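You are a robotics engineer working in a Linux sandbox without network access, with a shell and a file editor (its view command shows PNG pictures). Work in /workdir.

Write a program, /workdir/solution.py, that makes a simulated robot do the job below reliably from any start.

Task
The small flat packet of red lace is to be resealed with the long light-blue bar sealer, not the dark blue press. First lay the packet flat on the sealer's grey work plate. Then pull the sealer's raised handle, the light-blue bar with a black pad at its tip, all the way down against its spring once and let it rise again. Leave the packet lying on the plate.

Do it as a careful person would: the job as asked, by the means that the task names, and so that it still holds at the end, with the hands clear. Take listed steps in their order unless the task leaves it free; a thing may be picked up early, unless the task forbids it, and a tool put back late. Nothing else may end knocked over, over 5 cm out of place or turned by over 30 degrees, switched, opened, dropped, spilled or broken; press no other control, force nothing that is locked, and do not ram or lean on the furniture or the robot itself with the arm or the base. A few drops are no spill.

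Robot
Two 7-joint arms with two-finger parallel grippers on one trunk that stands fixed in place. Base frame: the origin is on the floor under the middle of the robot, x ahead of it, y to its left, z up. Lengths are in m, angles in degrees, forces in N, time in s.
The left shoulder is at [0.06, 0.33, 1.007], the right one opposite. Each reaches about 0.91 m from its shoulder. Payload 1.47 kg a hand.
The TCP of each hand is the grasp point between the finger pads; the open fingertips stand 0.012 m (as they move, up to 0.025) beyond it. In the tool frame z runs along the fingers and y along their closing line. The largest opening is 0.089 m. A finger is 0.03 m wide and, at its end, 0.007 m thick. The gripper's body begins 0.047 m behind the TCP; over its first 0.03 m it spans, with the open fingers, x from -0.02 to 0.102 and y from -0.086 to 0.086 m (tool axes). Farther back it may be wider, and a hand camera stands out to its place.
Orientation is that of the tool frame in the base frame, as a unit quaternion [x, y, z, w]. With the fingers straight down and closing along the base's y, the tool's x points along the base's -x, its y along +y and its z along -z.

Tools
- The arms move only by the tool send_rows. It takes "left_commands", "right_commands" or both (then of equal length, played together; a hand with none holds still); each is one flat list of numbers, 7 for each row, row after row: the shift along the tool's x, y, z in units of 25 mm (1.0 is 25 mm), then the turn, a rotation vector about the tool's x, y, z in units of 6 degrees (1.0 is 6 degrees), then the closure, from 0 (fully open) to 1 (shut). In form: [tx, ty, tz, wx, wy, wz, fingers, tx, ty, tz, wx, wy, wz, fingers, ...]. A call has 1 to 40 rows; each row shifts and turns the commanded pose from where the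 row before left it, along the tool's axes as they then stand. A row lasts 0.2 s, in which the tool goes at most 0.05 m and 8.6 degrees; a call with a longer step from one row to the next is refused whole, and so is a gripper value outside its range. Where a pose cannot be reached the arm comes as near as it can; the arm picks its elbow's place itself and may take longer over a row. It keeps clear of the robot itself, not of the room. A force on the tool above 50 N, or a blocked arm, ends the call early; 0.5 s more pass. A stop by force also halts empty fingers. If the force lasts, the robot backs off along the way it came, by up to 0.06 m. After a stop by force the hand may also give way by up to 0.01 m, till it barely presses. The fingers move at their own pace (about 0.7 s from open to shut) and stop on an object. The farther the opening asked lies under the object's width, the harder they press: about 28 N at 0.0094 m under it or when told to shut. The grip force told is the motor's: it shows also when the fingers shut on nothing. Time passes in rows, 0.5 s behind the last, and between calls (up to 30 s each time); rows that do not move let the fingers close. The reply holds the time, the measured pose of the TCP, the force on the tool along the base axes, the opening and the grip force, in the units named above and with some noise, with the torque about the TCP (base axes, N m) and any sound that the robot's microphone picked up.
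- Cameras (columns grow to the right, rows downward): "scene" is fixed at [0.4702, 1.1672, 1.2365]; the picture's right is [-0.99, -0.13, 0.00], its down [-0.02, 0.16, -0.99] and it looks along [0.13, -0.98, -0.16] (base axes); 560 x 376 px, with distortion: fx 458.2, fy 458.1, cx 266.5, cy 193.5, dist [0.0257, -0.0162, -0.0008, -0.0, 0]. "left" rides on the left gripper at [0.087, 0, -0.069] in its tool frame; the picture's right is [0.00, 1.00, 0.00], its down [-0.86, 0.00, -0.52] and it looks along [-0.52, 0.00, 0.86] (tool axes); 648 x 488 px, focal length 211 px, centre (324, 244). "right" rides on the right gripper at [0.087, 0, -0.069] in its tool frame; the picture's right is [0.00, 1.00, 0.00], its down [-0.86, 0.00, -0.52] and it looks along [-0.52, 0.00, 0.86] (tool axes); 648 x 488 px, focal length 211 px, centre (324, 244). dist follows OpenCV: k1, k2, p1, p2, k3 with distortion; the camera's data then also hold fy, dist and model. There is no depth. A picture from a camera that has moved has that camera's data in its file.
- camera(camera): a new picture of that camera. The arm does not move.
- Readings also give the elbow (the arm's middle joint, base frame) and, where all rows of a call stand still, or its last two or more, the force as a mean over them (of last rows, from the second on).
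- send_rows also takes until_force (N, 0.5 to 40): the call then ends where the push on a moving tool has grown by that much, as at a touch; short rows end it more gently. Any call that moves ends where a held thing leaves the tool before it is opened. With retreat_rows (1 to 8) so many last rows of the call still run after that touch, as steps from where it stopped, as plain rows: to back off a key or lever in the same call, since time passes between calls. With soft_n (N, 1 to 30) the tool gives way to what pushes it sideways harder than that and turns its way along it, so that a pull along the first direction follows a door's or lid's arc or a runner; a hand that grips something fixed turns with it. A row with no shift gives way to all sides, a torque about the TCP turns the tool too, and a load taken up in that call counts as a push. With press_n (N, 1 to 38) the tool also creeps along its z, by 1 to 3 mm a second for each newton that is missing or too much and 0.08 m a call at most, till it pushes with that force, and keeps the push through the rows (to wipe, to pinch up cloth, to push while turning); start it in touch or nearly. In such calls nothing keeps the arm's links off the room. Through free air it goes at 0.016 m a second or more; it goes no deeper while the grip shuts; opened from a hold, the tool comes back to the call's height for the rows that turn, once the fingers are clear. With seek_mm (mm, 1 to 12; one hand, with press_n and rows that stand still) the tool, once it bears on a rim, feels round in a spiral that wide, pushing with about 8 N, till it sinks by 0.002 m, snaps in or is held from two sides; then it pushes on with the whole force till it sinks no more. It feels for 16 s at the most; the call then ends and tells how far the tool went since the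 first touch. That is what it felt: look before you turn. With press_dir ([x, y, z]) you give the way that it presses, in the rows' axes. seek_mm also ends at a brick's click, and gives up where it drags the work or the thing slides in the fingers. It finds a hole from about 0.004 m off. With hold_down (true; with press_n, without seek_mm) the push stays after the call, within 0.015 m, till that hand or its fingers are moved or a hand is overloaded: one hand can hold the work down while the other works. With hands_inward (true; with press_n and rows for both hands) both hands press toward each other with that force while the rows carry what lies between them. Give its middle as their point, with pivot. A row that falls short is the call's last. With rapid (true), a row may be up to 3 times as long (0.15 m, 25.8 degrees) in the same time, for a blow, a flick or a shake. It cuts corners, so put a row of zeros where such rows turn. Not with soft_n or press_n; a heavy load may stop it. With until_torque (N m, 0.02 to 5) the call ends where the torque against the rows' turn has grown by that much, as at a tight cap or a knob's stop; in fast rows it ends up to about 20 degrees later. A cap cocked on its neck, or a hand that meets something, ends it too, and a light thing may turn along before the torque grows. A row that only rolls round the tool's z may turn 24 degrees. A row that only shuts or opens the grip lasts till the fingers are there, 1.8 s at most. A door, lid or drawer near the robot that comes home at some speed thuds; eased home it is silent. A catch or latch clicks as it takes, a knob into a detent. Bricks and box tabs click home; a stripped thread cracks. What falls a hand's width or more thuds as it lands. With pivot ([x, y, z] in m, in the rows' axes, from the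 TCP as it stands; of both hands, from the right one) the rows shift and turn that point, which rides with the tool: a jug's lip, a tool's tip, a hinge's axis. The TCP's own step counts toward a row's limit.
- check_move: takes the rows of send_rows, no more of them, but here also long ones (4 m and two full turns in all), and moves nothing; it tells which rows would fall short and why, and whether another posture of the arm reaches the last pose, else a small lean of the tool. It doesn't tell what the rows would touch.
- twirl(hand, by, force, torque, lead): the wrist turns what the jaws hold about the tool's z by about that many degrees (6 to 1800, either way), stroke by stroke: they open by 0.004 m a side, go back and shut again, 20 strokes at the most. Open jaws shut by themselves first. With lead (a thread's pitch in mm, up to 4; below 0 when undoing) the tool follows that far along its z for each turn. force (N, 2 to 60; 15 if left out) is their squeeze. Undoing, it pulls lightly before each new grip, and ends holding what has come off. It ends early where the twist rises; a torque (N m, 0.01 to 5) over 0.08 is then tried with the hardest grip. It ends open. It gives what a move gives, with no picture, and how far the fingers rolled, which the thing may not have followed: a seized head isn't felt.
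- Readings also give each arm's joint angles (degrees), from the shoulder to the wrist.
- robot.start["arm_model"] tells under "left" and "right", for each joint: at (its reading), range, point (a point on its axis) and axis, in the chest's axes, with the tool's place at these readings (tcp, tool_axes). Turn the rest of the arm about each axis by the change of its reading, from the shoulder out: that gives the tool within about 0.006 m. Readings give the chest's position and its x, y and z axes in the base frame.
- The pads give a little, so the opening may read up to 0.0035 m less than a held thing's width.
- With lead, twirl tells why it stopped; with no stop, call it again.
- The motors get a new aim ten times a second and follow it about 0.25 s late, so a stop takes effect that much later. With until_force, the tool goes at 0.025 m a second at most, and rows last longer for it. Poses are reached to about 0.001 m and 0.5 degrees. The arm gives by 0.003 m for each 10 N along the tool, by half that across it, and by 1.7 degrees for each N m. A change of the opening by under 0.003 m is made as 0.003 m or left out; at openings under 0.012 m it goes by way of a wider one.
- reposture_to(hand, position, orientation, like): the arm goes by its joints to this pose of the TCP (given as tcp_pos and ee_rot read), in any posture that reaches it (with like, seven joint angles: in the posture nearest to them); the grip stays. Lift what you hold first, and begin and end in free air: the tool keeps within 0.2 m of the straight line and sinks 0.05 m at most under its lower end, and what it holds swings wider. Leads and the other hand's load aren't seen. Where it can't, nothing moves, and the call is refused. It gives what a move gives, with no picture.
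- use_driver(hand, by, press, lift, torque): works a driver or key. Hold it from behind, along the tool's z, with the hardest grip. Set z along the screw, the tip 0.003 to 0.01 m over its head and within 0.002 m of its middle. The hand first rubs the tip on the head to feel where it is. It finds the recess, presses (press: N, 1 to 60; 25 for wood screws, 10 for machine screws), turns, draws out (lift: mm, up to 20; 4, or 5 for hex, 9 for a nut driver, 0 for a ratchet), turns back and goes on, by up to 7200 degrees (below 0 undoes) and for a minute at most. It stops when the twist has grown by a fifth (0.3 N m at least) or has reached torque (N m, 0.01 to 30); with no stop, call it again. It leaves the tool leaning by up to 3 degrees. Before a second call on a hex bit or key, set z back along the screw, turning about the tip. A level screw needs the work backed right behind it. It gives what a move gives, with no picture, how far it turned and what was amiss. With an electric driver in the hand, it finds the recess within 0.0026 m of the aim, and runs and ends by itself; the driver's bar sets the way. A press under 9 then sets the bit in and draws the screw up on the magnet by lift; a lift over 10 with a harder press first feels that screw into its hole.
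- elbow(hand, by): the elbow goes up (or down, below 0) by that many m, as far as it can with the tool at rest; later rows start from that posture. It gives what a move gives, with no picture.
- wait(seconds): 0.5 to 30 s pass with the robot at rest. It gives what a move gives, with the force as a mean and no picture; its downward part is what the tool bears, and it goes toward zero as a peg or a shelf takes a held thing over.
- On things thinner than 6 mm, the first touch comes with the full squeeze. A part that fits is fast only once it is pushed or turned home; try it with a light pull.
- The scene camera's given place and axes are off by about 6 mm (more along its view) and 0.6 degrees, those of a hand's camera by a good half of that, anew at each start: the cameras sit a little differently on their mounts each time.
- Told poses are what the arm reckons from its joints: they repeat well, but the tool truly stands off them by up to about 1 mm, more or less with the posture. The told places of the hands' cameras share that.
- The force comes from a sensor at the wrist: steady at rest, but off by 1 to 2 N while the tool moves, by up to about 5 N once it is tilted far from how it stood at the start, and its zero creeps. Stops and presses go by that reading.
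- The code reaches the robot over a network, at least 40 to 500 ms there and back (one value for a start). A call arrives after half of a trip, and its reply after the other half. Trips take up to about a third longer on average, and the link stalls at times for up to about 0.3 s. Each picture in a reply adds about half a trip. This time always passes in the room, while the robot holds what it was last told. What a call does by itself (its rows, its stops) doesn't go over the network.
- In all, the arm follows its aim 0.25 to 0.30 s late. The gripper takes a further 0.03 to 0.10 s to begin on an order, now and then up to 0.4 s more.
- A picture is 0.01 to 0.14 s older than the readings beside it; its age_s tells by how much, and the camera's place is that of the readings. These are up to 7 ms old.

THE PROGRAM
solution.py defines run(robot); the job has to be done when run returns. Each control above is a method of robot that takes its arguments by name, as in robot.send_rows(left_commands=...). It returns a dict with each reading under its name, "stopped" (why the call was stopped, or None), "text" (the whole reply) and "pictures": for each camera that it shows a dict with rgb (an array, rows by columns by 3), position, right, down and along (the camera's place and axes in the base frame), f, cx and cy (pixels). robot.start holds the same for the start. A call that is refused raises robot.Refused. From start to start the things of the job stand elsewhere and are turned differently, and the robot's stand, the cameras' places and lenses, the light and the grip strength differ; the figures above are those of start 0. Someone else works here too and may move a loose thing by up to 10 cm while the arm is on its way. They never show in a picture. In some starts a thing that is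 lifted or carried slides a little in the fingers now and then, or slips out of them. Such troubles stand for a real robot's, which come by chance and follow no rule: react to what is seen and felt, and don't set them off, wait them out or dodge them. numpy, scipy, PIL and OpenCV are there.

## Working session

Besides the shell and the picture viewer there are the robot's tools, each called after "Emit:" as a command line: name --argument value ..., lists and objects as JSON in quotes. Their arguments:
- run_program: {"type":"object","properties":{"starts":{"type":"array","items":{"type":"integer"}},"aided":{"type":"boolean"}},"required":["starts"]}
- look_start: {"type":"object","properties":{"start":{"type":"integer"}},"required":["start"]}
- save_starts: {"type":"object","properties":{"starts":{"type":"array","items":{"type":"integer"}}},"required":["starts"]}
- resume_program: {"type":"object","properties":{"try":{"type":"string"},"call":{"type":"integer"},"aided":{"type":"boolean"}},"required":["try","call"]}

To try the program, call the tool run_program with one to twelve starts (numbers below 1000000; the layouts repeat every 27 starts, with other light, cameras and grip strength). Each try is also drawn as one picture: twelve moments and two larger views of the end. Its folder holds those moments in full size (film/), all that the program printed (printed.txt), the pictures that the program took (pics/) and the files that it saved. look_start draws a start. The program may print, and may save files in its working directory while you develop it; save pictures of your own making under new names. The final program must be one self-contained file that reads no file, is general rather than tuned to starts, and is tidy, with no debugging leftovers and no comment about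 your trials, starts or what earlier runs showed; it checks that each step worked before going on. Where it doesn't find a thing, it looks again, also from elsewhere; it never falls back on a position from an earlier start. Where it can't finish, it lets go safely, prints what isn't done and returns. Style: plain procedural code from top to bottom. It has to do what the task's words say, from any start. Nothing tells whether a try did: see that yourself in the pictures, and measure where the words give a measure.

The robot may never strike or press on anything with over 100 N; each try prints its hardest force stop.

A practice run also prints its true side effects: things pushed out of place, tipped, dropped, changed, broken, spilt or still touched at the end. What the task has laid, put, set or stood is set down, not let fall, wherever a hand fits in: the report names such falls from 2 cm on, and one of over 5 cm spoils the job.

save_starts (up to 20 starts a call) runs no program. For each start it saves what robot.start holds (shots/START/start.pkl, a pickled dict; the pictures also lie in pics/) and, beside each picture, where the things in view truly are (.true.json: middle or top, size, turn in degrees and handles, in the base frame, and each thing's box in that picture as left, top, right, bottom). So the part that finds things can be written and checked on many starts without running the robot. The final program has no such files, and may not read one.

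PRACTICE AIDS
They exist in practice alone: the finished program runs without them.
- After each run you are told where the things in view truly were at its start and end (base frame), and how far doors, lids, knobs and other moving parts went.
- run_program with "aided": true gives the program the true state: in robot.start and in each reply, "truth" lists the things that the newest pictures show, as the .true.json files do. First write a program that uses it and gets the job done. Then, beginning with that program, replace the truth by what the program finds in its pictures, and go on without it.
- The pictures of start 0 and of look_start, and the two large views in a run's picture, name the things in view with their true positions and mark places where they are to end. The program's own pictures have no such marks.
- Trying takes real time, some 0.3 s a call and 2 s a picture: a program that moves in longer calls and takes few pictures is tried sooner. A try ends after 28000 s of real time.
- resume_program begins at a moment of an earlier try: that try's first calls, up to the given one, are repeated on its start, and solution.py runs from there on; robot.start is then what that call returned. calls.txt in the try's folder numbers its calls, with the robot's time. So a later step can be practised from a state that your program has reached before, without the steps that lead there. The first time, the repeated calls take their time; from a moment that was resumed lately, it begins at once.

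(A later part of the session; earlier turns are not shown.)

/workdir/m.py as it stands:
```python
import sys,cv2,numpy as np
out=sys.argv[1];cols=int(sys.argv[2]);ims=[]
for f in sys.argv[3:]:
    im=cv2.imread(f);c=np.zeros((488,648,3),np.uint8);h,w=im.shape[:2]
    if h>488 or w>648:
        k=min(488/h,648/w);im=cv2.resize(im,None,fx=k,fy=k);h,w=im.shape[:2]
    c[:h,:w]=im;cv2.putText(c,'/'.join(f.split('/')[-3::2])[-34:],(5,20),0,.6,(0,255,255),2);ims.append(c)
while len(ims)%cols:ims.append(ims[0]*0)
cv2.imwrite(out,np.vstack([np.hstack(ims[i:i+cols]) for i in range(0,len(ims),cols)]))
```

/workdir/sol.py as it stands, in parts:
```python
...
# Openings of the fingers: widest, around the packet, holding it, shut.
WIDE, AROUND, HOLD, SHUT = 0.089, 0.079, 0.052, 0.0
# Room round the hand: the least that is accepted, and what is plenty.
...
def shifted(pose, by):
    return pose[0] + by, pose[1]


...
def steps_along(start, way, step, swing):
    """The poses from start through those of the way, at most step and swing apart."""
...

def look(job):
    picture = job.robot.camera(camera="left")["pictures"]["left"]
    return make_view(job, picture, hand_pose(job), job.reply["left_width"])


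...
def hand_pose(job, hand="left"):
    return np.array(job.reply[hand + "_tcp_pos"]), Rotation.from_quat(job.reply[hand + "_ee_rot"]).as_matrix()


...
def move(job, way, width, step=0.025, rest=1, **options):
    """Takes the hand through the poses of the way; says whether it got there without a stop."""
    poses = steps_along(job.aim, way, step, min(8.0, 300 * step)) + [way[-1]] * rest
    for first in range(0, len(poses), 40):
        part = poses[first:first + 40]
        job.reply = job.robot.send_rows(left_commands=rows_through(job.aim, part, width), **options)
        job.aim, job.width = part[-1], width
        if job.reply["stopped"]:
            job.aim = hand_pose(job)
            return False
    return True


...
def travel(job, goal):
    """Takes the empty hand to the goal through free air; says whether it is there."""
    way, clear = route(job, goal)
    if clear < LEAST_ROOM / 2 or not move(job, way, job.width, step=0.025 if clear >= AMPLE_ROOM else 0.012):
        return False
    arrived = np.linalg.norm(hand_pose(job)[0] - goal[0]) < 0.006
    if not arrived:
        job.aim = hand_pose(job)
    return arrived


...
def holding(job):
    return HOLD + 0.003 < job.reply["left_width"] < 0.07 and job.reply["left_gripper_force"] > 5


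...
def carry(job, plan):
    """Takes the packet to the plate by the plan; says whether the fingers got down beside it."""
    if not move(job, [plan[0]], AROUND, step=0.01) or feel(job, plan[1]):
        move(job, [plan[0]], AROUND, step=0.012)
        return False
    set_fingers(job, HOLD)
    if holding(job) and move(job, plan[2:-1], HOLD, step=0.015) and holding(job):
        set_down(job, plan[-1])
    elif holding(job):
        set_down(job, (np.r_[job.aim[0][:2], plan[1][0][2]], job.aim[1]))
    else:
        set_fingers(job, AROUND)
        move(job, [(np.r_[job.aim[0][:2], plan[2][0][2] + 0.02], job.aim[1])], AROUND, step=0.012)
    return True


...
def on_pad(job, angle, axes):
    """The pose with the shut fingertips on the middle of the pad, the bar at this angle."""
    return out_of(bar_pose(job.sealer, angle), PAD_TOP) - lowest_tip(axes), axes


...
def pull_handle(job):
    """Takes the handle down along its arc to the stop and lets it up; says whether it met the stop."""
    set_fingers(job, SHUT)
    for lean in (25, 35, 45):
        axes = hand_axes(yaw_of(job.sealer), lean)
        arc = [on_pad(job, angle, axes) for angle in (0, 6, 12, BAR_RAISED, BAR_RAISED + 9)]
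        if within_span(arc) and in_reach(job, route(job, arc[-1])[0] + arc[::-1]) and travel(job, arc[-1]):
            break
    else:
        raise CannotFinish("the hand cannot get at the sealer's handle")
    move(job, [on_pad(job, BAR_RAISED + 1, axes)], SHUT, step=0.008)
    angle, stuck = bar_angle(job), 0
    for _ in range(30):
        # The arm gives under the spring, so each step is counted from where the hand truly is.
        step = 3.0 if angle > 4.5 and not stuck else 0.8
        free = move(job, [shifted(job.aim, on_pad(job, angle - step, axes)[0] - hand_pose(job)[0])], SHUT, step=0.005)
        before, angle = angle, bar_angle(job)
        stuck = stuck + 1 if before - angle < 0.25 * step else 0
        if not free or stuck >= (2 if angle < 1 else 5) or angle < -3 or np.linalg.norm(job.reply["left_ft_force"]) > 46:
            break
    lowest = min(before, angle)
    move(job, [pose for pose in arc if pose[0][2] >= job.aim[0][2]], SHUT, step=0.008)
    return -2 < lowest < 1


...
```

```bash
cd /workdir && cat $(ls -d runs/* | tail -1)/log.txt
```

```text
t 3.0 send_rows n=0  p [0.2772, 0.3716, 1.3059] F [0.0, 0.2, 0.0] w 0.0888 g 0 q [-67, -33, 22, 80, 16, 129, 142]   
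t 6.7 reposture_to n=0  p [0.3098, 0.3598, 1.2002] F [0.0, 0.0, -0.2] w 0.0888 g 0 q [0, -58, -4, 128, -2, 84, -3]   
t 7.7 send_rows n=2  p [0.3099, 0.3602, 1.2003] F [0.0, 0.0, 0.0] w 0.0888 g 0 q [0, -58, -4, 128, -2, 84, -3]   
  find_mount_error[0.0s] [0.0, 0.5, -1.5]
  find_sealer[0.1s] err [2.0, 1.1, 0.0] -0.4
t 9.6 send_rows n=5  p [0.3504, 0.2951, 1.1598] F [-0.2, 0.0, 0.2] w 0.0888 g 0 q [0, -58, 6, 139, 1, 69, 7]   
  travel[0.0s] True
  find_sealer[0.1s] err [1.8, 2.1, 0.0] -0.6
  find_press[0.1s] err [0.2, 1.4, 0.0] -2.1
  find_packet[0.0s] at [-0.18, -0.267, 0.86] yaw 3 err [4.0, 2.0, 0.0] -1.0
  in_reach[0.0s] True
  plan_carry[0.1s] ('yaw 3 lean 0 roll -0', [[-0.18, -0.267, 0.882], [-0.18, -0.267, 0.967], [-0.029, -0.04, 0.967], [-0.029, -0.04, 0.942]])
t 11.3 send_rows n=1  p [0.3503, 0.2953, 1.1599] F [0.0, 0.1, 0.2] w 0.0788 g 0 q [0, -58, 6, 139, 1, 69, 7]   
t 14.1 send_rows n=11  p [0.3011, 0.2373, 0.9315] F [0.0, -0.2, 0.2] w 0.0788 g 0 q [4, -44, 15, 158, 11, 65, 16]   
  travel[0.0s] True
  find_packet[0.0s] at [-0.182, -0.267, 0.86] yaw 5 err [3.0, 1.0, 0.0] 0.7
  in_reach[0.0s] True
  plan_carry[0.1s] ('yaw 5 lean 0 roll -0', [[-0.182, -0.267, 0.882], [-0.182, -0.267, 0.967], [-0.029, -0.04, 0.967], [-0.029, -0.04, 0.942]])
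t 15.5 send_rows n=2  p [0.2993, 0.237, 0.932] F [0.1, 0.0, 0.1] w 0.0788 g 0 q [3, -44, 15, 158, 12, 65, 17]   
t 18.4 send_rows n=11 ['until_force'] p [0.2997, 0.2367, 0.883] F [-0.1, 0.0, 0.1] w 0.0788 g 0 q [4, -40, 17, 164, 13, 55, 17]   
t 19.4 send_rows n=1  p [0.2999, 0.2366, 0.8844] F [-0.7, -0.3, 3.4] w 0.0543 g 7 q [4, -40, 17, 164, 13, 55, 17]   
t 20.6 send_rows n=1  p [0.2997, 0.2375, 0.8824] F [-0.1, 0.2, 0.1] w 0.0792 g 0 q [4, -40, 17, 164, 13, 54, 17]   
t 23.3 send_rows n=10  p [0.2992, 0.2372, 0.988] F [-0.1, 0.1, 0.2] w 0.0792 g 0 q [2, -46, 14, 150, 11, 75, 17]   
  carry[0.0s] True
t 26.3 send_rows n=12  p [0.342, 0.4467, 1.121] F [0.0, -0.1, 0.1] w 0.0792 g 0 q [-5, -59, -15, 144, -6, 64, -12]   
  travel[0.0s] True
  find_packet[0.0s] at [-0.181, -0.266, 0.86] yaw 4 err [4.0, 2.0, 0.0] -1.0
  in_reach[0.0s] True
  plan_carry[0.1s] ('yaw 4 lean 0 roll -0', [[-0.181, -0.266, 0.882], [-0.181, -0.266, 0.967], [-0.029, -0.04, 0.967], [-0.029, -0.04, 0.942]])
t 27.5 send_rows n=1  p [0.3419, 0.4465, 1.1208] F [-0.1, -0.1, 0.0] w 0.0792 g 0 q [-5, -59, -15, 144, -6, 64, -12]   
t 30.8 send_rows n=13  p [0.2999, 0.2383, 0.9324] F [-0.2, 0.3, 0.1] w 0.0792 g 0 q [4, -44, 15, 158, 11, 65, 17]   
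  travel[0.0s] True
  find_packet[0.0s] at [-0.182, -0.267, 0.86] yaw 6 err [3.0, 1.0, 0.0] 0.2
  in_reach[0.0s] True
  plan_carry[0.1s] ('yaw 6 lean 0 roll -0', [[-0.182, -0.267, 0.882], [-0.182, -0.267, 0.967], [-0.029, -0.04, 0.967], [-0.029, -0.04, 0.942]])
t 32.2 send_rows n=2  p [0.2994, 0.2372, 0.9329] F [0.0, 0.0, 0.0] w 0.0792 g 0 q [4, -44, 15, 158, 11, 65, 18]   
t 35.0 send_rows n=11 ['until_force'] p [0.2993, 0.2374, 0.883] F [-0.2, 0.2, 0.2] w 0.0792 g 0 q [5, -40, 17, 164, 13, 55, 18]   
t 36.0 send_rows n=1  p [0.2999, 0.2369, 0.8846] F [0.0, -0.1, 3.2] w 0.0549 g 7 q [5, -40, 17, 164, 13, 55, 18]   
t 37.3 send_rows n=1  p [0.2996, 0.2372, 0.8826] F [0.0, 0.1, 0.0] w 0.0784 g 0 q [5, -39, 16, 164, 13, 55, 18]   
t 39.9 send_rows n=10  p [0.2998, 0.237, 0.9886] F [-0.1, 0.2, 0.1] w 0.0784 g 0 q [4, -46, 13, 150, 9, 75, 19]   
  carry[0.0s] True
t 43.0 send_rows n=12  p [0.342, 0.447, 1.1215] F [-0.1, 0.0, 0.1] w 0.0784 g 0 q [-3, -59, -16, 144, -8, 64, -11]   
  travel[0.0s] True
  find_packet[0.0s] at [-0.18, -0.266, 0.86] yaw 7 err [4.0, 3.0, 0.0] 1.8
  in_reach[0.0s] True
  plan_carry[0.1s] ('yaw 7 lean 0 roll -0', [[-0.18, -0.266, 0.882], [-0.18, -0.266, 0.967], [-0.029, -0.04, 0.967], [-0.029, -0.04, 0.942]])
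t 44.1 send_rows n=1  p [0.3419, 0.4466, 1.1214] F [0.0, 0.1, 0.1] w 0.0784 g 0 q [-3, -59, -16, 144, -8, 64, -11]   
t 47.4 send_rows n=13  p [0.3011, 0.2388, 0.9329] F [0.0, 0.3, 0.0] w 0.0784 g 0 q [5, -44, 14, 158, 10, 65, 21]   
  travel[0.0s] True
  find_packet[0.0s] at [-0.182, -0.267, 0.86] yaw 7 err [3.0, 1.0, 0.0] 1.7
  in_reach[0.0s] True
  plan_carry[0.1s] ('yaw 7 lean 0 roll -0', [[-0.182, -0.267, 0.882], [-0.182, -0.267, 0.967], [-0.029, -0.04, 0.967], [-0.029, -0.04, 0.942]])
t 48.8 send_rows n=2  p [0.2993, 0.2372, 0.9328] F [-0.1, 0.2, 0.1] w 0.0784 g 0 q [5, -44, 14, 158, 10, 65, 21]   
t 51.6 send_rows n=11 ['until_force'] p [0.2997, 0.2369, 0.8841] F [0.1, 0.0, 0.2] w 0.0784 g 0 q [6, -40, 16, 164, 12, 55, 21]   
t 52.9 send_rows n=1  p [0.3001, 0.2367, 0.8854] F [-0.4, -0.2, 3.6] w 0.0543 g 7 q [6, -40, 16, 164, 12, 55, 21]   
t 53.9 send_rows n=1  p [0.3003, 0.2369, 0.8836] F [-0.2, 0.1, 0.2] w 0.0788 g 0 q [5, -39, 16, 164, 12, 55, 21]   
t 56.5 send_rows n=10  p [0.3, 0.237, 0.9889] F [-0.1, -0.1, 0.0] w 0.0788 g 0 q [5, -45, 12, 149, 9, 75, 21]   
  carry[0.0s] True
t 59.6 send_rows n=12  p [0.3425, 0.4462, 1.122] F [0.0, -0.1, 0.0] w 0.0788 g 0 q [-2, -59, -16, 144, -9, 65, -10]   
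  travel[0.0s] True
  find_packet[0.0s] at [-0.18, -0.265, 0.86] yaw 6 err [4.0, 3.0, 0.0] -1.5
  in_reach[0.0s] True
  plan_carry[0.1s] ('yaw 6 lean 0 roll -0', [[-0.18, -0.265, 0.882], [-0.18, -0.265, 0.967], [-0.029, -0.04, 0.967], [-0.029, -0.04, 0.942]])
t 60.8 send_rows n=1  p [0.3423, 0.446, 1.1219] F [0.1, -0.1, 0.2] w 0.0788 g 0 q [-2, -59, -16, 144, -9, 65, -10]   
t 64.0 send_rows n=13  p [0.3008, 0.239, 0.9338] F [0.1, 0.1, 0.2] w 0.0788 g 0 q [6, -43, 12, 158, 9, 65, 20]   
  travel[0.0s] True
  find_packet[0.0s] at [-0.181, -0.267, 0.86] yaw 8 err [4.0, 1.0, 0.0] 0.1
  in_reach[0.0s] True
  plan_carry[0.1s] ('yaw 8 lean 0 roll -0', [[-0.181, -0.267, 0.882], [-0.181, -0.267, 0.967], [-0.029, -0.04, 0.967], [-0.029, -0.04, 0.942]])
t 65.4 send_rows n=2  p [0.2998, 0.2374, 0.9335] F [0.0, -0.1, 0.3] w 0.0788 g 0 q [6, -44, 13, 158, 10, 65, 22]   
t 68.2 send_rows n=11 ['until_force'] p [0.2998, 0.2374, 0.8837] F [0.0, -0.1, 0.1] w 0.0788 g 0 q [7, -39, 14, 164, 11, 55, 22]   
t 69.2 send_rows n=1  p [0.3005, 0.2371, 0.8866] F [-1.7, 0.7, 4.8] w 0.0549 g 7 q [7, -39, 14, 163, 11, 55, 22]   
t 70.7 send_rows n=1  p [0.3004, 0.2371, 0.8867] F [0.0, 0.0, 0.0] w 0.0792 g 0 q [7, -39, 14, 163, 11, 55, 22]   
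t 73.3 send_rows n=10  p [0.3004, 0.2375, 0.9899] F [0.0, -0.2, 0.1] w 0.0792 g 0 q [6, -45, 11, 149, 8, 75, 22]   
  carry[0.0s] True
t 76.4 send_rows n=12  p [0.3421, 0.4463, 1.1229] F [-0.1, 0.0, 0.2] w 0.0792 g 0 q [-1, -60, -17, 143, -10, 65, -9]   
  travel[0.0s] True
  find_packet[0.0s] at [-0.18, -0.265, 0.86] yaw 9 err [4.0, 3.0, 0.0] 1.2
  in_reach[0.0s] True
  plan_carry[0.1s] ('yaw 9 lean 0 roll -0', [[-0.18, -0.265, 0.882], [-0.18, -0.265, 0.967], [-0.029, -0.04, 0.967], [-0.029, -0.04, 0.942]])
t 77.6 send_rows n=1  p [0.3422, 0.4463, 1.1229] F [0.0, 0.1, 0.1] w 0.0792 g 0 q [-1, -60, -17, 143, -10, 65, -9]   
t 80.8 send_rows n=13  p [0.301, 0.2385, 0.9345] F [0.0, 0.0, 0.2] w 0.0792 g 0 q [7, -43, 12, 157, 9, 65, 23]   
  travel[0.0s] True
  find_packet[0.0s] at [-0.181, -0.267, 0.86] yaw 7 err [4.0, 2.0, 0.0] -0.1
  in_reach[0.0s] True
  plan_carry[0.1s] ('yaw 7 lean 0 roll -0', [[-0.181, -0.267, 0.882], [-0.181, -0.267, 0.967], [-0.029, -0.04, 0.967], [-0.029, -0.04, 0.942]])
t 82.2 send_rows n=2  p [0.3004, 0.2378, 0.9348] F [0.0, 0.1, 0.2] w 0.0792 g 0 q [7, -43, 12, 157, 9, 65, 22]   
t 85.0 send_rows n=11 ['until_force'] p [0.2998, 0.2376, 0.8854] F [0.0, 0.2, 0.2] w 0.0792 g 0 q [7, -39, 13, 163, 10, 55, 22]   
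t 86.3 send_rows n=1  p [0.3003, 0.2375, 0.8869] F [-0.6, 0.4, 3.6] w 0.0549 g 6 q [7, -39, 13, 163, 10, 55, 22]   
t 87.3 send_rows n=1  p [0.3001, 0.2376, 0.8852] F [-0.3, 0.2, 0.1] w 0.0784 g 0 q [7, -39, 13, 164, 10, 55, 22]   
t 89.9 send_rows n=10  p [0.3003, 0.2376, 0.9909] F [0.1, 0.0, 0.2] w 0.0784 g 0 q [6, -45, 10, 149, 8, 75, 22]   
  carry[0.0s] True
t 93.0 send_rows n=12  p [0.3427, 0.4461, 1.1239] F [0.0, -0.2, 0.1] w 0.0784 g 0 q [0, -60, -17, 143, -11, 65, -8]   
  travel[0.0s] True
  find_packet[0.0s] at [-0.18, -0.265, 0.86] yaw 9 err [3.0, 2.0, 0.0] 1.6
  in_reach[0.0s] True
  plan_carry[0.1s] ('yaw 9 lean 0 roll -0', [[-0.18, -0.265, 0.882], [-0.18, -0.265, 0.967], [-0.029, -0.04, 0.967], [-0.029, -0.04, 0.942]])
t 94.2 send_rows n=1  p [0.3427, 0.4461, 1.1238] F [-0.2, -0.1, 0.1] w 0.0784 g 0 q [0, -60, -17, 143, -11, 65, -8]   
t 97.4 send_rows n=13  p [0.3008, 0.2393, 0.9357] F [-0.1, 0.1, 0.2] w 0.0784 g 0 q [8, -43, 11, 157, 8, 65, 24]   
  travel[0.0s] True
  find_packet[0.0s] at [-0.181, -0.267, 0.86] yaw 7 err [3.0, 1.0, 0.0] -0.3
  in_reach[0.0s] True
  plan_carry[0.1s] ('yaw 7 lean 0 roll -0', [[-0.181, -0.267, 0.882], [-0.181, -0.267, 0.967], [-0.029, -0.04, 0.967], [-0.029, -0.04, 0.942]])
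t 98.8 send_rows n=2  p [0.2998, 0.2381, 0.9358] F [0.0, 0.2, -0.1] w 0.0784 g 0 q [8, -43, 10, 157, 8, 65, 23]   
t 101.6 send_rows n=11 ['until_force'] p [0.2997, 0.238, 0.8865] F [0.0, 0.1, 0.3] w 0.0784 g 0 q [9, -39, 12, 164, 9, 55, 23]   
t 102.9 send_rows n=1  p [0.3, 0.2377, 0.8875] F [-0.6, 0.1, 3.2] w 0.0543 g 7 q [9, -39, 12, 163, 9, 55, 23]   
t 104.1 send_rows n=1  p [0.3, 0.2378, 0.8862] F [0.1, 0.1, 0.1] w 0.0788 g 0 q [9, -39, 12, 164, 9, 55, 23]   
t 106.7 send_rows n=10  p [0.3002, 0.2378, 0.9917] F [0.0, 0.0, 0.1] w 0.0788 g 0 q [8, -45, 9, 149, 7, 75, 23]   
  carry[0.0s] True
t 109.8 send_rows n=12  p [0.3423, 0.4463, 1.1251] F [0.0, 0.0, 0.2] w 0.0788 g 0 q [0, -60, -17, 143, -12, 66, -7]   
  travel[0.0s] True
  find_packet[0.0s] at [-0.179, -0.265, 0.86] yaw 8 err [5.0, 3.0, 0.0] 0.6
  in_reach[0.0s] True
  plan_carry[0.1s] ('yaw 8 lean 0 roll -0', [[-0.179, -0.265, 0.882], [-0.179, -0.265, 0.967], [-0.029, -0.04, 0.967], [-0.029, -0.04, 0.942]])
t 111.0 send_rows n=1  p [0.3423, 0.4462, 1.125] F [-0.1, 0.1, 0.3] w 0.0788 g 0 q [0, -60, -17, 143, -12, 66, -7]   
t 114.2 send_rows n=13  p [0.3017, 0.2394, 0.9361] F [0.1, 0.2, 0.0] w 0.0788 g 0 q [9, -43, 9, 157, 7, 65, 24]   
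  travel[0.0s] True
  find_packet[0.0s] at [-0.181, -0.266, 0.86] yaw 7 err [3.0, 1.0, 0.0] -0.7
  in_reach[0.0s] True
  plan_carry[0.1s] ('yaw 7 lean 0 roll -0', [[-0.181, -0.266, 0.882], [-0.181, -0.266, 0.967], [-0.029, -0.04, 0.967], [-0.029, -0.04, 0.942]])
t 115.6 send_rows n=2  p [0.2998, 0.2383, 0.9363] F [0.0, 0.3, -0.1] w 0.0788 g 0 q [10, -43, 9, 157, 7, 65, 23]   
t 118.4 send_rows n=11 ['until_force'] p [0.3002, 0.2383, 0.8866] F [0.0, 0.2, -0.1] w 0.0788 g 0 q [10, -39, 10, 163, 8, 55, 23]   
t 119.7 send_rows n=1  p [0.3004, 0.2381, 0.8884] F [-0.7, 0.3, 3.6] w 0.0543 g 6 q [10, -39, 10, 163, 8, 55, 23]   
t 120.9 send_rows n=1  p [0.2995, 0.2378, 0.8864] F [-0.1, 0.2, 0.0] w 0.0792 g 0 q [10, -39, 10, 164, 8, 55, 23]   
t 123.5 send_rows n=10  p [0.3001, 0.2378, 0.9922] F [-0.2, 0.1, -0.1] w 0.0792 g 0 q [9, -45, 8, 149, 6, 75, 24]   
  carry[0.0s] True
t 126.6 send_rows n=12  p [0.3428, 0.4465, 1.1251] F [0.1, -0.1, 0.1] w 0.0792 g 0 q [2, -60, -18, 143, -12, 66, -6]   
  travel[0.0s] True
  find_packet[0.0s] at [-0.179, -0.265, 0.86] yaw 8 err [4.0, 3.0, 0.0] 0.4
  in_reach[0.0s] True
  plan_carry[0.1s] ('yaw 8 lean 0 roll -0', [[-0.179, -0.265, 0.882], [-0.179, -0.265, 0.967], [-0.029, -0.04, 0.967], [-0.029, -0.04, 0.942]])
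t 127.8 send_rows n=1  p [0.3429, 0.4464, 1.1261] F [0.1, 0.0, 0.1] w 0.0792 g 0 q [2, -60, -18, 143, -12, 66, -6]   
t 131.1 send_rows n=13  p [0.3014, 0.2392, 0.937] F [-0.1, 0.2, 0.1] w 0.0792 g 0 q [10, -43, 8, 157, 6, 65, 25]   
  travel[0.0s] True
  find_packet[0.0s] at [-0.181, -0.266, 0.86] yaw 7 err [3.0, 2.0, 0.0] -0.2
  in_reach[0.0s] True
  plan_carry[0.1s] ('yaw 7 lean 0 roll -0', [[-0.181, -0.266, 0.882], [-0.181, -0.266, 0.967], [-0.029, -0.04, 0.967], [-0.029, -0.04, 0.942]])
t 132.4 send_rows n=2  p [0.3005, 0.2392, 0.9371] F [-0.2, 0.1, 0.0] w 0.0792 g 0 q [11, -43, 8, 157, 6, 65, 24]   
t 135.3 send_rows n=11 ['until_force'] p [0.2998, 0.2392, 0.8876] F [0.0, 0.1, 0.2] w 0.0792 g 0 q [11, -39, 9, 163, 7, 55, 24]   
t 136.3 send_rows n=1  p [0.3, 0.2392, 0.8891] F [-0.4, 0.1, 3.6] w 0.0549 g 6 q [11, -39, 9, 163, 7, 55, 24]   
t 137.6 send_rows n=1  p [0.2998, 0.2392, 0.888] F [-0.1, 0.0, 0.0] w 0.0784 g 0 q [11, -39, 9, 163, 7, 55, 24]   
t 140.2 send_rows n=10  p [0.3008, 0.2397, 0.9929] F [0.0, 0.2, 0.0] w 0.0784 g 0 q [10, -45, 7, 149, 5, 75, 24]   
  carry[0.0s] True
t 143.3 send_rows n=12  p [0.3428, 0.4468, 1.1262] F [-0.1, 0.0, -0.1] w 0.0784 g 0 q [3, -61, -19, 143, -14, 66, -5]   
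  travel[0.0s] False
  find_packet[0.0s] at [-0.179, -0.264, 0.86] yaw 8 err [4.0, 3.0, 0.0] 0.8
  in_reach[0.0s] True
  plan_carry[0.1s] ('yaw 8 lean 0 roll -0', [[-0.179, -0.264, 0.882], [-0.179, -0.264, 0.967], [-0.029, -0.04, 0.967], [-0.029, -0.04, 0.942]])
t 144.4 send_rows n=1  p [0.3428, 0.4465, 1.1264] F [-0.1, 0.2, 0.1] w 0.0784 g 0 q [3, -61, -19, 143, -14, 66, -5]   
t 147.7 send_rows n=13  p [0.3011, 0.2408, 0.9314] F [-0.1, 0.1, -0.1] w 0.0784 g 0 q [12, -43, 7, 158, 5, 64, 25]   
  travel[0.0s] True
  find_packet[0.0s] at [-0.181, -0.265, 0.86] yaw 7 err [3.0, 2.0, 0.0] -0.6
  in_reach[0.0s] True
  plan_carry[0.1s] ('yaw 7 lean 0 roll -0', [[-0.181, -0.265, 0.882], [-0.181, -0.265, 0.967], [-0.029, -0.04, 0.967], [-0.029, -0.04, 0.942]])
t 149.1 send_rows n=2  p [0.3004, 0.2397, 0.9313] F [0.1, 0.2, 0.0] w 0.0784 g 0 q [12, -43, 7, 158, 5, 64, 24]   
t 151.9 send_rows n=11 ['until_force'] p [0.3001, 0.2397, 0.8814] F [-0.1, 0.0, -0.1] w 0.0784 g 0 q [12, -38, 8, 164, 6, 53, 24]   
t 153.2 send_rows n=1  p [0.3004, 0.2396, 0.883] F [-0.1, -0.2, 2.0] w 0.0543 g 7 q [12, -39, 8, 164, 6, 54, 24]   
t 154.2 send_rows n=1  p [0.3005, 0.2398, 0.882] F [-0.2, 0.1, -0.2] w 0.0788 g 0 q [12, -39, 8, 164, 6, 53, 24]   
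t 156.8 send_rows n=10  p [0.3, 0.2396, 0.9872] F [-0.1, 0.2, -0.3] w 0.0788 g 0 q [13, -45, 6, 150, 4, 74, 25]   
  carry[0.0s] True
t 159.7 send_rows n=11  p [0.3416, 0.4461, 1.121] F [-0.1, 0.2, 0.0] w 0.0788 g 0 q [4, -62, -20, 144, -15, 66, -5]   
  travel[0.0s] True
  find_packet[0.0s] at [-0.179, -0.263, 0.86] yaw 7 err [4.0, 2.0, 0.0] 0.6
  in_reach[0.0s] True
  plan_carry[0.1s] ('yaw 7 lean 0 roll -0', [[-0.179, -0.263, 0.882], [-0.179, -0.263, 0.967], [-0.029, -0.04, 0.967], [-0.029, -0.04, 0.942]])
t 160.9 send_rows n=1  p [0.3425, 0.4462, 1.1209] F [-0.1, 0.1, -0.1] w 0.0788 g 0 q [4, -62, -20, 144, -15, 66, -5]   
t 164.2 send_rows n=13  p [0.3015, 0.2413, 0.9315] F [0.0, 0.2, 0.1] w 0.0788 g 0 q [13, -43, 5, 158, 4, 64, 25]   
  travel[0.0s] True
  find_packet[0.0s] at [-0.18, -0.264, 0.86] yaw 7 err [4.0, 1.0, 0.0] 0.5
  in_reach[0.0s] True
  plan_carry[0.1s] ('yaw 7 lean 0 roll -0', [[-0.18, -0.264, 0.882], [-0.18, -0.264, 0.967], [-0.029, -0.04, 0.967], [-0.029, -0.04, 0.942]])
t 165.5 send_rows n=2  p [0.3006, 0.2401, 0.9321] F [0.0, 0.2, -0.1] w 0.0788 g 0 q [14, -43, 6, 158, 4, 64, 25]   
t 168.4 send_rows n=11 ['until_force'] p [0.301, 0.2403, 0.883] F [0.0, 0.2, -0.1] w 0.0788 g 0 q [14, -38, 6, 164, 5, 54, 25]   
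t 169.6 send_rows n=1  p [0.3011, 0.24, 0.8845] F [-0.8, 0.2, 3.6] w 0.0543 g 6 q [14, -38, 6, 164, 5, 54, 25]   
t 170.6 send_rows n=1  p [0.3009, 0.2401, 0.8825] F [-0.1, 0.1, -0.1] w 0.0792 g 0 q [14, -38, 6, 164, 5, 53, 25]   
t 173.3 send_rows n=10  p [0.3008, 0.2406, 0.9878] F [-0.2, 0.2, -0.1] w 0.0792 g 0 q [14, -45, 4, 150, 3, 74, 26]   
  carry[0.0s] True
t 176.1 send_rows n=11  p [0.3422, 0.4459, 1.1214] F [0.1, -0.2, -0.2] w 0.0792 g 0 q [5, -62, -20, 144, -16, 66, -3]   
  travel[0.0s] True
  find_packet[0.0s] at [-0.179, -0.262, 0.86] yaw 7 err [4.0, 3.0, 0.0] 0.7
  in_reach[0.0s] True
  plan_carry[0.1s] ('yaw 7 lean 0 roll -0', [[-0.179, -0.262, 0.882], [-0.179, -0.262, 0.967], [-0.029, -0.04, 0.967], [-0.029, -0.04, 0.942]])
t 177.3 send_rows n=1  p [0.3423, 0.4459, 1.1215] F [0.0, 0.1, -0.1] w 0.0792 g 0 q [5, -62, -20, 144, -16, 66, -3]   
t 180.6 send_rows n=13  p [0.3022, 0.2416, 0.9329] F [-0.1, 0.1, -0.1] w 0.0792 g 0 q [15, -43, 4, 158, 3, 64, 26]   
  travel[0.0s] True
  find_packet[0.0s] at [-0.18, -0.264, 0.86] yaw 6 err [2.0, 2.0, 0.0] -0.4
  in_reach[0.0s] True
  plan_carry[0.1s] ('yaw 6 lean 0 roll -0', [[-0.18, -0.264, 0.882], [-0.18, -0.264, 0.967], [-0.029, -0.04, 0.967], [-0.029, -0.04, 0.942]])
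t 181.9 send_rows n=2  p [0.3004, 0.2406, 0.9329] F [0.2, 0.2, 0.0] w 0.0792 g 0 q [15, -43, 4, 158, 3, 64, 26]   
t 184.8 send_rows n=11 ['until_force'] p [0.3003, 0.2402, 0.883] F [0.0, -0.1, 0.0] w 0.0792 g 0 q [16, -38, 4, 164, 3, 54, 26]   
t 185.8 send_rows n=1  p [0.3008, 0.24, 0.8845] F [-0.1, 0.3, 3.3] w 0.0549 g 6 q [16, -39, 4, 164, 3, 54, 26]   
t 186.8 send_rows n=1  p [0.3003, 0.2403, 0.8832] F [-0.1, 0.0, 0.0] w 0.0784 g 0 q [16, -38, 4, 164, 3, 54, 26]   
t 189.5 send_rows n=10  p [0.3006, 0.2412, 0.9891] F [-0.1, 0.2, -0.3] w 0.0784 g 0 q [15, -45, 3, 150, 2, 74, 26]   
  carry[0.0s] True
t 192.3 send_rows n=11  p [0.3421, 0.446, 1.1222] F [0.0, 0.3, -0.1] w 0.0784 g 0 q [7, -63, -21, 144, -18, 67, -2]   
  travel[0.0s] True
  find_packet[0.0s] at [-0.178, -0.262, 0.86] yaw 6 err [4.0, 2.0, 0.0] -0.7
  in_reach[0.0s] True
  plan_carry[0.1s] ('yaw 6 lean 0 roll -0', [[-0.178, -0.262, 0.882], [-0.178, -0.262, 0.967], [-0.029, -0.04, 0.967], [-0.029, -0.04, 0.942]])
t 193.5 send_rows n=1  p [0.3421, 0.4458, 1.1222] F [-0.1, 0.4, -0.3] w 0.0784 g 0 q [7, -63, -21, 144, -18, 67, -2]   
t 196.8 send_rows n=13  p [0.3025, 0.2419, 0.933] F [0.1, 0.1, -0.2] w 0.0784 g 0 q [17, -42, 2, 158, 1, 64, 26]   
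  travel[0.0s] True
  find_packet[0.0s] at [-0.18, -0.264, 0.86] yaw 6 err [3.0, 1.0, 0.0] -0.8
  in_reach[0.0s] True
  plan_carry[0.1s] ('yaw 6 lean 0 roll -0', [[-0.18, -0.264, 0.882], [-0.18, -0.264, 0.967], [-0.029, -0.04, 0.967], [-0.029, -0.04, 0.942]])
t 198.2 send_rows n=2  p [0.301, 0.2406, 0.9333] F [0.0, 0.1, -0.2] w 0.0784 g 0 q [17, -43, 2, 158, 1, 64, 26]   
t 201.0 send_rows n=11 ['until_force'] p [0.3011, 0.2404, 0.8843] F [0.1, 0.2, -0.2] w 0.0784 g 0 q [17, -38, 3, 164, 2, 54, 26]   
t 202.0 send_rows n=1  p [0.3014, 0.2402, 0.8858] F [0.0, 0.3, 3.4] w 0.0543 g 7 q [17, -38, 3, 164, 2, 54, 26]   
t 203.3 send_rows n=1  p [0.3011, 0.2413, 0.8842] F [0.2, 0.3, -0.1] w 0.0788 g 0 q [17, -38, 3, 164, 2, 54, 26]   
t 205.9 send_rows n=10  p [0.3011, 0.2411, 0.9895] F [0.1, 0.3, -0.2] w 0.0788 g 0 q [17, -45, 1, 150, 1, 74, 27]   
  carry[0.0s] True
t 208.8 send_rows n=11  p [0.3418, 0.4462, 1.1227] F [-0.2, 0.0, -0.7] w 0.0788 g 0 q [9, -63, -22, 143, -19, 67, -1]   
  travel[0.0s] True
Not done: laying the packet on the plate and pulling the handle down and letting it rise (the packet would not come to lie on the plate).
t 209.8 send_rows n=2  p [0.3422, 0.4463, 1.123] F [0.0, 0.1, -0.2] w 0.0788 g 0 q [9, -63, -22, 143, -19, 67, -1]   
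  travel[0.0s] True
t 210.8 send_rows n=1  p [0.3422, 0.4463, 1.123] F [0.1, 0.1, -0.1] w 0.0888 g 0 q [9, -63, -22, 143, -19, 67, -1]   
```

```bash
cd /workdir && python3 - <<'EOF'
s=open('sol.py').read()
s=s.replace('''    arrived = np.linalg.norm(hand_pose(job)[0] - goal[0]) < 0.006
    if not arrived:
        job.aim = hand_pose(job)
    return arrived
''','''    job.aim = hand_pose(job)
    return np.linalg.norm(job.aim[0] - goal[0]) < 0.006
''')
s=s.replace('0.089, 0.079, 0.052, 0.0','0.089, 0.079, 0.054, 0.0')
s=s.replace('''return HOLD + 0.003 < job.reply["left_width"] < 0.07 and job.reply["left_gripper_force"] > 5''','''return job.reply["left_width"] < 0.068 and job.reply["left_gripper_force"] > 2''')
s=s.replace('''    if holding(job) and move(job, plan[2:-1], HOLD, step=0.015) and holding(job):
''','''    look(job)
    if holding(job) and move(job, plan[2:-1], HOLD, step=0.015) and holding(job):
        look(job)
''')
open('sol.py','w').write(s)
EOF
cat sol.py dbg.txt > solution.py
cat > L.sh <<'EOF'
#!/bin/bash
# short log of a run: L.sh [run dir]
d=${1:-$(ls -d runs/* | tail -1)}
grep -v -e 'in_reach.*True' -e 'travel.*True' $d/log.txt | sed -e 's/ q \[[^]]*\]//' -e 's/\[0\.[0-9]s\]//' -e 's/send_rows//' -e "s/\['until_force'\]/UF/" -e 's/, /,/g' | cut -c1-220
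EOF
chmod +x L.sh
```

```text
(no output)
```

Emit:
run_program --starts '[22]' --aided true

```text
start 22: the program ran to its end; ended at 64 s after 42 calls; force stops 0; side effects: none; picture: runs/012_start22/film.png
truly, at the start (base frame, m): lace pack middle [0.297, 0.236, 0.865], turned 97.0 degrees; sealer jaw top [0.468, 0.51, 0.92], turned -87.0 degrees; impulse sealer bar middle [0.532, 0.532, 0.99], turned to -0.0 degrees (shut 0.0, open 18.0); hot foil press lever middle [0.528, 0.097, 1.234], turned to -0.0 degrees (shut 0.0, open 62.0); hot foil press ram middle [0.5, 0.096, 1.0], slid to -0.0 (shut -0.002, open 0.058); leather tag middle [0.318, 0.046, 0.862], turned -77.0 degrees; leather tag middle [0.313, 0.136, 0.862], turned -82.0 degrees; hot foil press power switch middle [0.546, -0.009, 0.937], slid to 0.0 (shut 0.0, open 0.016); taped kraft box middle [0.257, 0.443, 0.875], turned -83.0 degrees; embossing folder middle [0.378, -0.271, 0.909], turned to -0.0 degrees (shut 0.0, open 80.0); embossing roller sliding bed middle [0.385, -0.271, 0.897], slid to 0.0 (shut 0.0, open 0.285)
truly, at the end (base frame, m): lace pack middle [0.438, 0.471, 0.924], turned 93.0 degrees; sealer jaw top [0.468, 0.51, 0.92], turned -87.0 degrees; impulse sealer bar middle [0.532, 0.532, 0.99], turned to -0.0 degrees (shut 0.0, open 18.0); taped kraft box middle [0.257, 0.443, 0.875], turned -83.0 degrees; impulse sealer timer dial middle [0.491, 0.361, 0.9], turned to 0.0 degrees (shut 0.0, open 120.0); taped kraft box middle [0.25, 0.568, 0.875], turned -79.0 degrees; impulse sealer middle [0.474, 0.495, 0.912], turned -87.0 degrees; embossing folder middle [0.378, -0.271, 0.909], turned to -0.0 degrees (shut 0.0, open 80.0); embossing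 roller sliding bed middle [0.385, -0.271, 0.897], slid to 0.0 (shut 0.0, open 0.285); embossing roller crank middle [0.533, -0.423, 1.003], turned to 0.0 degrees (shut 0.0, open 360.0); rubber stamp middle [0.243, 0.703, 0.899], turned -97.0 degrees; embossing roller roller middle [0.525, -0.264, 0.936], turned to 0.0 degrees (shut 0.0, open 360.0); hot foil press ram middle [0.5, 0.096, 1.0], slid to -0.0 (shut -0.002, open 0.058); leather tag middle [0.313, 0.136, 0.862], turned -82.0 degrees; hot foil press lever middle [0.528, 0.097, 1.234], turned to -0.0 degrees (shut 0.0, open 62.0); impulse sealer cord middle [0.69, 0.48, 0.882]
truly, parts that move: impulse sealer bar turns from 0 (shut) to 18 (open) degrees: -0 at the start, -0 to 18 on the way, -0 at the end; hot foil press lever turns from 0 (shut) to 62 (open) degrees: -0 at the start, -0 to -0 on the way, -0 at the end; hot foil press ram slides from -2 (shut) to 58 (open) mm: -0 at the start, -0 to -0 on the way, -0 at the end; hot foil press power switch slides from 0 (shut) to 16 (open) mm: 0 at the start, 0 to 0 on the way, 0 at the end; embossing folder turns from 0 (shut) to 80 (open) degrees: -0 at the start, -0 to -0 on the way, -0 at the end; embossing roller sliding bed slides from 0 (shut) to 285 (open) mm: 0 at the start, 0 to 0 on the way, 0 at the end; embossing roller crank turns from 0 (shut) to 360 (open) degrees: 0 at the start, 0 to 0 on the way, 0 at the end; embossing roller roller turns from 0 (shut) to 360 (open) degrees: 0 at the start, 0 to 0 on the way, 0 at the end
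  find_packet[0.0s] at [-0.031, -0.038, 0.92] yaw -1 err [2.0, 2.0, 1.0] -0.9
Done: the packet lies on the plate; the handle went down once and is up again.
```

```bash
cd /workdir && ./L.sh | head -70; ls $(ls -d runs/* | tail -1)/pics/*left.png
```

```text
t 3.0  n=0  p [0.2772,0.3716,1.3059] F [0.0,0.2,0.0] w 0.0888 g 0   
t 6.7 reposture_to n=0  p [0.3098,0.3598,1.2002] F [0.0,0.0,-0.2] w 0.0888 g 0   
t 7.7  n=2  p [0.3099,0.3602,1.2003] F [0.0,0.0,0.0] w 0.0888 g 0   
  find_mount_error [0.0,0.5,-1.5]
  find_sealer err [2.1,1.1,0.0] -0.4
t 9.7  n=5  p [0.3501,0.2954,1.1598] F [-0.1,0.1,0.1] w 0.0888 g 0   
  find_sealer err [1.0,2.5,0.0] -0.4
  find_press err [-0.4,1.2,0.0] -2.2
  find_packet at [-0.18,-0.266,0.86] yaw 4 err [5.0,2.0,0.0] -0.1
  plan_carry ('yaw 4 lean 0 roll -0',[[-0.18,-0.266,0.882],[-0.18,-0.266,0.967],[-0.029,-0.04,0.967],[-0.029,-0.04,0.942]])
t 11.3  n=1  p [0.35,0.2955,1.1599] F [0.0,0.0,0.2] w 0.0788 g 0   
t 14.1  n=11  p [0.3022,0.2373,0.9317] F [0.0,-0.2,0.2] w 0.0788 g 0   
  find_packet at [-0.183,-0.267,0.86] yaw 4 err [2.0,1.0,0.0] -0.1
  plan_carry ('yaw 4 lean 0 roll -0',[[-0.183,-0.267,0.882],[-0.183,-0.267,0.967],[-0.029,-0.04,0.967],[-0.029,-0.04,0.942]])
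t 15.5  n=2  p [0.2997,0.2368,0.9322] F [0.2,0.0,0.1] w 0.0788 g 0   
t 18.4  n=11 UF p [0.3002,0.2366,0.882] F [-0.3,0.0,0.2] w 0.0788 g 0   
t 19.4  n=1  p [0.3006,0.2365,0.8835] F [-0.6,-0.3,3.3] w 0.0560 g 6   
t 25.4  n=26  p [0.441,0.4721,0.9676] F [-0.1,-0.1,0.1] w 0.0560 g 4   
t 27.6  n=7 UF p [0.4414,0.4719,0.9419] F [0.0,0.0,0.4] w 0.0560 g 5  STOP stopped in row 7 (left hand): the force on the tool changed by as much as was asked; the commanded pose now li 
t 28.9  n=1  p [0.4414,0.4719,0.9419] F [-0.1,0.2,0.2] w 0.0788 g 0   
t 30.7  n=6  p [0.4413,0.4717,0.9926] F [-0.1,0.2,-0.1] w 0.0788 g 0   
  carry True
t 33.0  n=8  p [0.3417,0.4462,1.1203] F [-0.4,0.0,0.2] w 0.0788 g 0   
  find_packet at [-0.031,-0.038,0.92] yaw 0 err [2.0,2.0,1.0] -0.2
t 34.6  n=1  p [0.3417,0.4461,1.1198] F [-0.1,0.2,0.1] w 0.0000 g 22   
t 37.5  n=11  p [0.5341,0.5944,1.1061] F [-0.1,0.3,0.0] w 0.0000 g 22   
t 39.4  n=6  p [0.5314,0.6129,1.0762] F [0.0,0.1,0.0] w 0.0000 g 23   
t 40.8  n=4  p [0.5328,0.6169,1.0658] F [-0.2,-1.6,3.0] w 0.0000 g 23 bar 1.1  
t 42.2  n=4  p [0.5324,0.6213,1.0542] F [0.1,-1.9,3.8] w 0.0000 g 23 bar 3.8  
t 43.7  n=4  p [0.5323,0.6252,1.0424] F [0.7,-2.1,4.7] w 0.0000 g 22 bar 6.6  
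t 45.1  n=4  p [0.5321,0.6287,1.0295] F [0.8,-2.5,5.4] w 0.0000 g 22 bar 9.5  
t 46.6  n=4  p [0.532,0.6316,1.0174] F [0.7,-3.5,6.2] w 0.0000 g 22 bar 12.2  
t 48.0  n=4  p [0.5317,0.6333,1.0058] F [2.1,-2.7,7.2] w 0.0000 g 23 bar 14.9  
t 49.0  n=2  p [0.5316,0.6338,1.0021] F [2.0,-2.6,7.3] w 0.0000 g 22 bar 15.7  
t 50.1  n=2  p [0.5316,0.6345,0.9984] F [1.9,-3.2,7.7] w 0.0000 g 22 bar 16.5  
t 51.1  n=2  p [0.5313,0.635,0.9952] F [2.0,-2.9,7.9] w 0.0000 g 22 bar 17.2  ['heard: thud']
t 52.1  n=2  p [0.5313,0.6354,0.9914] F [1.8,-3.3,8.8] w 0.0000 g 22 bar 18.0  
t 53.2  n=2  p [0.5312,0.6354,0.9914] F [0.0,-4.0,13.2] w 0.0000 g 22 bar 18.0  
t 54.2  n=2  p [0.5312,0.6354,0.9913] F [-2.0,-5.7,18.4] w 0.0000 g 22 bar 18.0  
t 59.2  n=22  p [0.532,0.5959,1.1081] F [0.0,-0.1,0.2] w 0.0000 g 22   
  pull_handle True
t 62.1  n=11  p [0.3414,0.4471,1.1195] F [0.3,-0.1,0.2] w 0.0000 g 22   
t 63.5  n=1  p [0.3412,0.4472,1.1197] F [0.0,0.0,0.1] w 0.0888 g 0   
  handle_is_up True
  find_packet at [-0.031,-0.038,0.92] yaw -1 err [2.0,2.0,1.0] -0.9
Done: the packet lies on the plate; the handle went down once and is up again.
runs/012_start22/pics/000_left.png
runs/012_start22/pics/005_left.png
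runs/012_start22/pics/007_left.png
runs/012_start22/pics/012_left.png
runs/012_start22/pics/018_left.png
runs/012_start22/pics/021_left.png
runs/012_start22/pics/027_left.png
runs/012_start22/pics/052_left.png
```

```bash
cd /workdir && python3 m.py view/a.png 2 runs/012_start22/pics/0{12,18,21,52}_left.png
```

```text
(no output)
```

View /workdir/view/a.png

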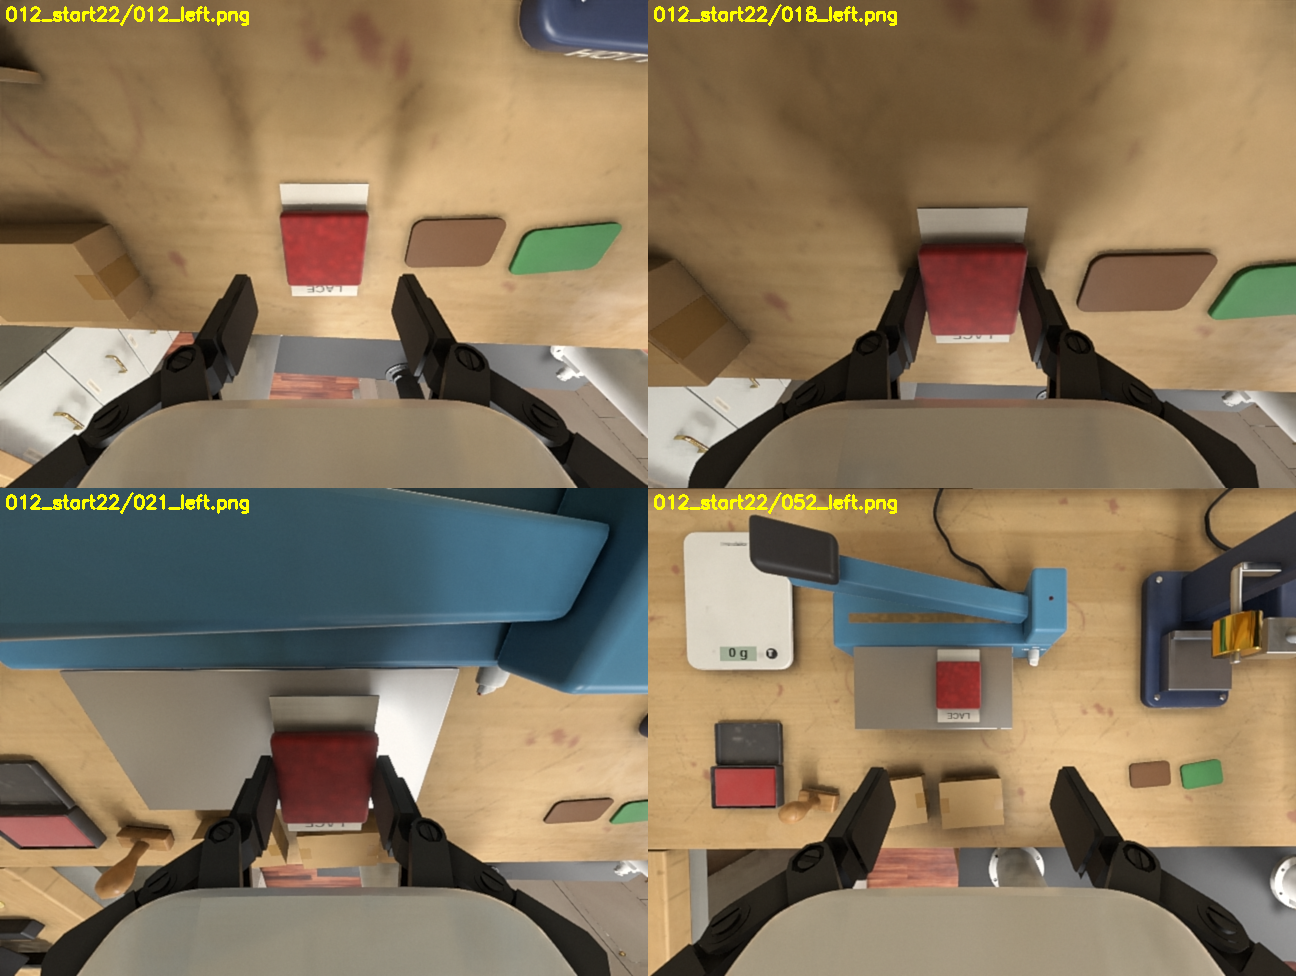

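View /workdir/runs/012_start22/film.png

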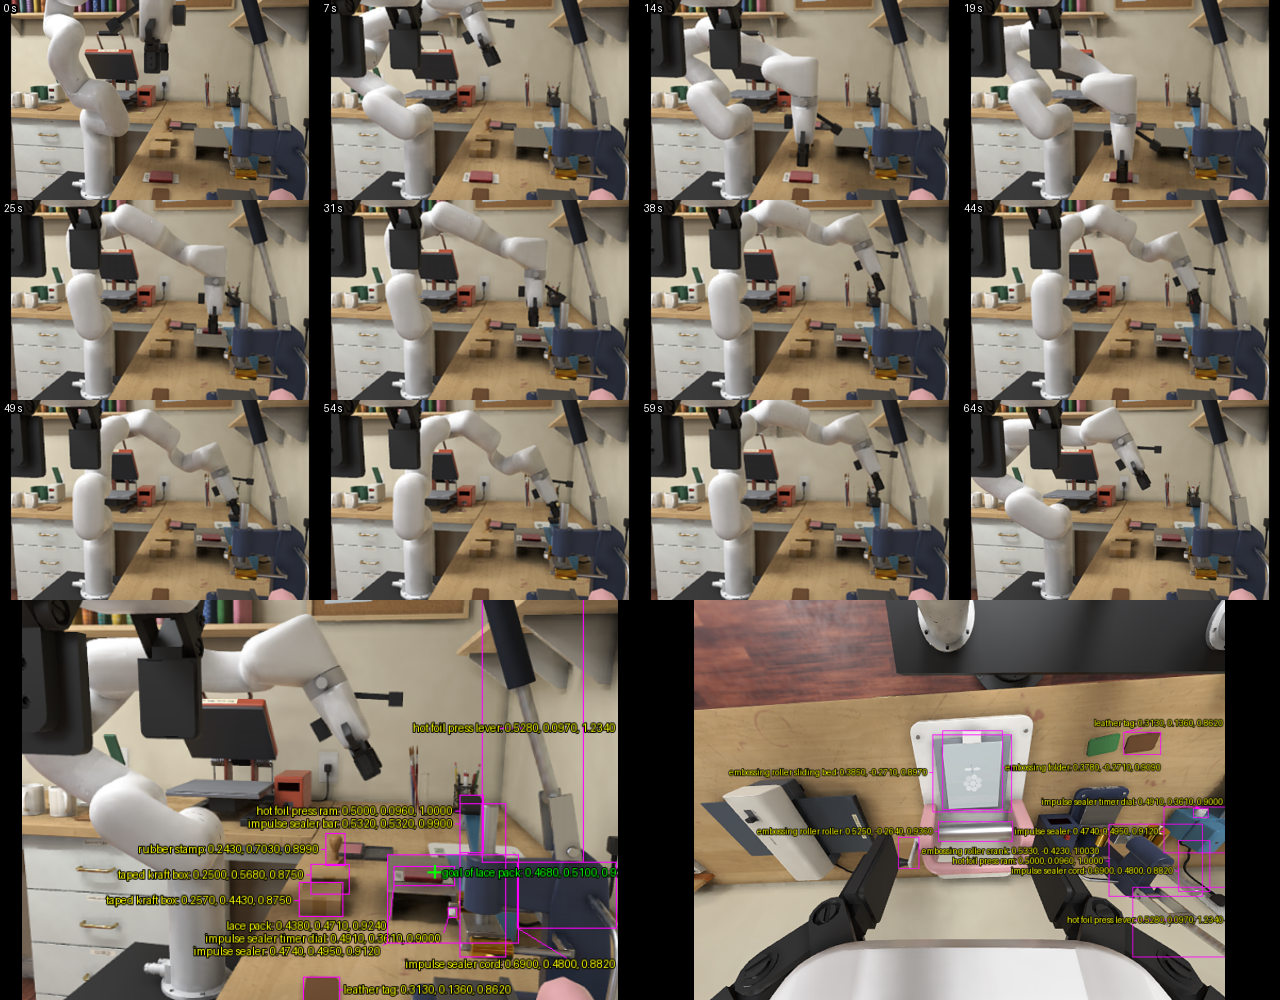

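```bash
cd /workdir && python3 - <<'EOF'
s=open('sol.py').read()
s=s.replace('''        free = move(job, [shifted(job.aim, on_pad(job, angle - step, axes)[0] - hand_pose(job)[0])], SHUT, step=0.005)
''','''        onward = shifted(job.aim, on_pad(job, angle - step, axes)[0] - hand_pose(job)[0])
        free = move(job, [onward], SHUT, step=0.0015 * step)
''')
s=s.replace('''    poses = steps_along(job.aim, way, step, min(8.0, 300 * step))''','''    poses = steps_along(job.aim, way, step, np.clip(300 * step, 2, 8))''')
open('sol.py','w').write(s)
EOF
cat sol.py dbg.txt > solution.py
```

```text
(no output)
```

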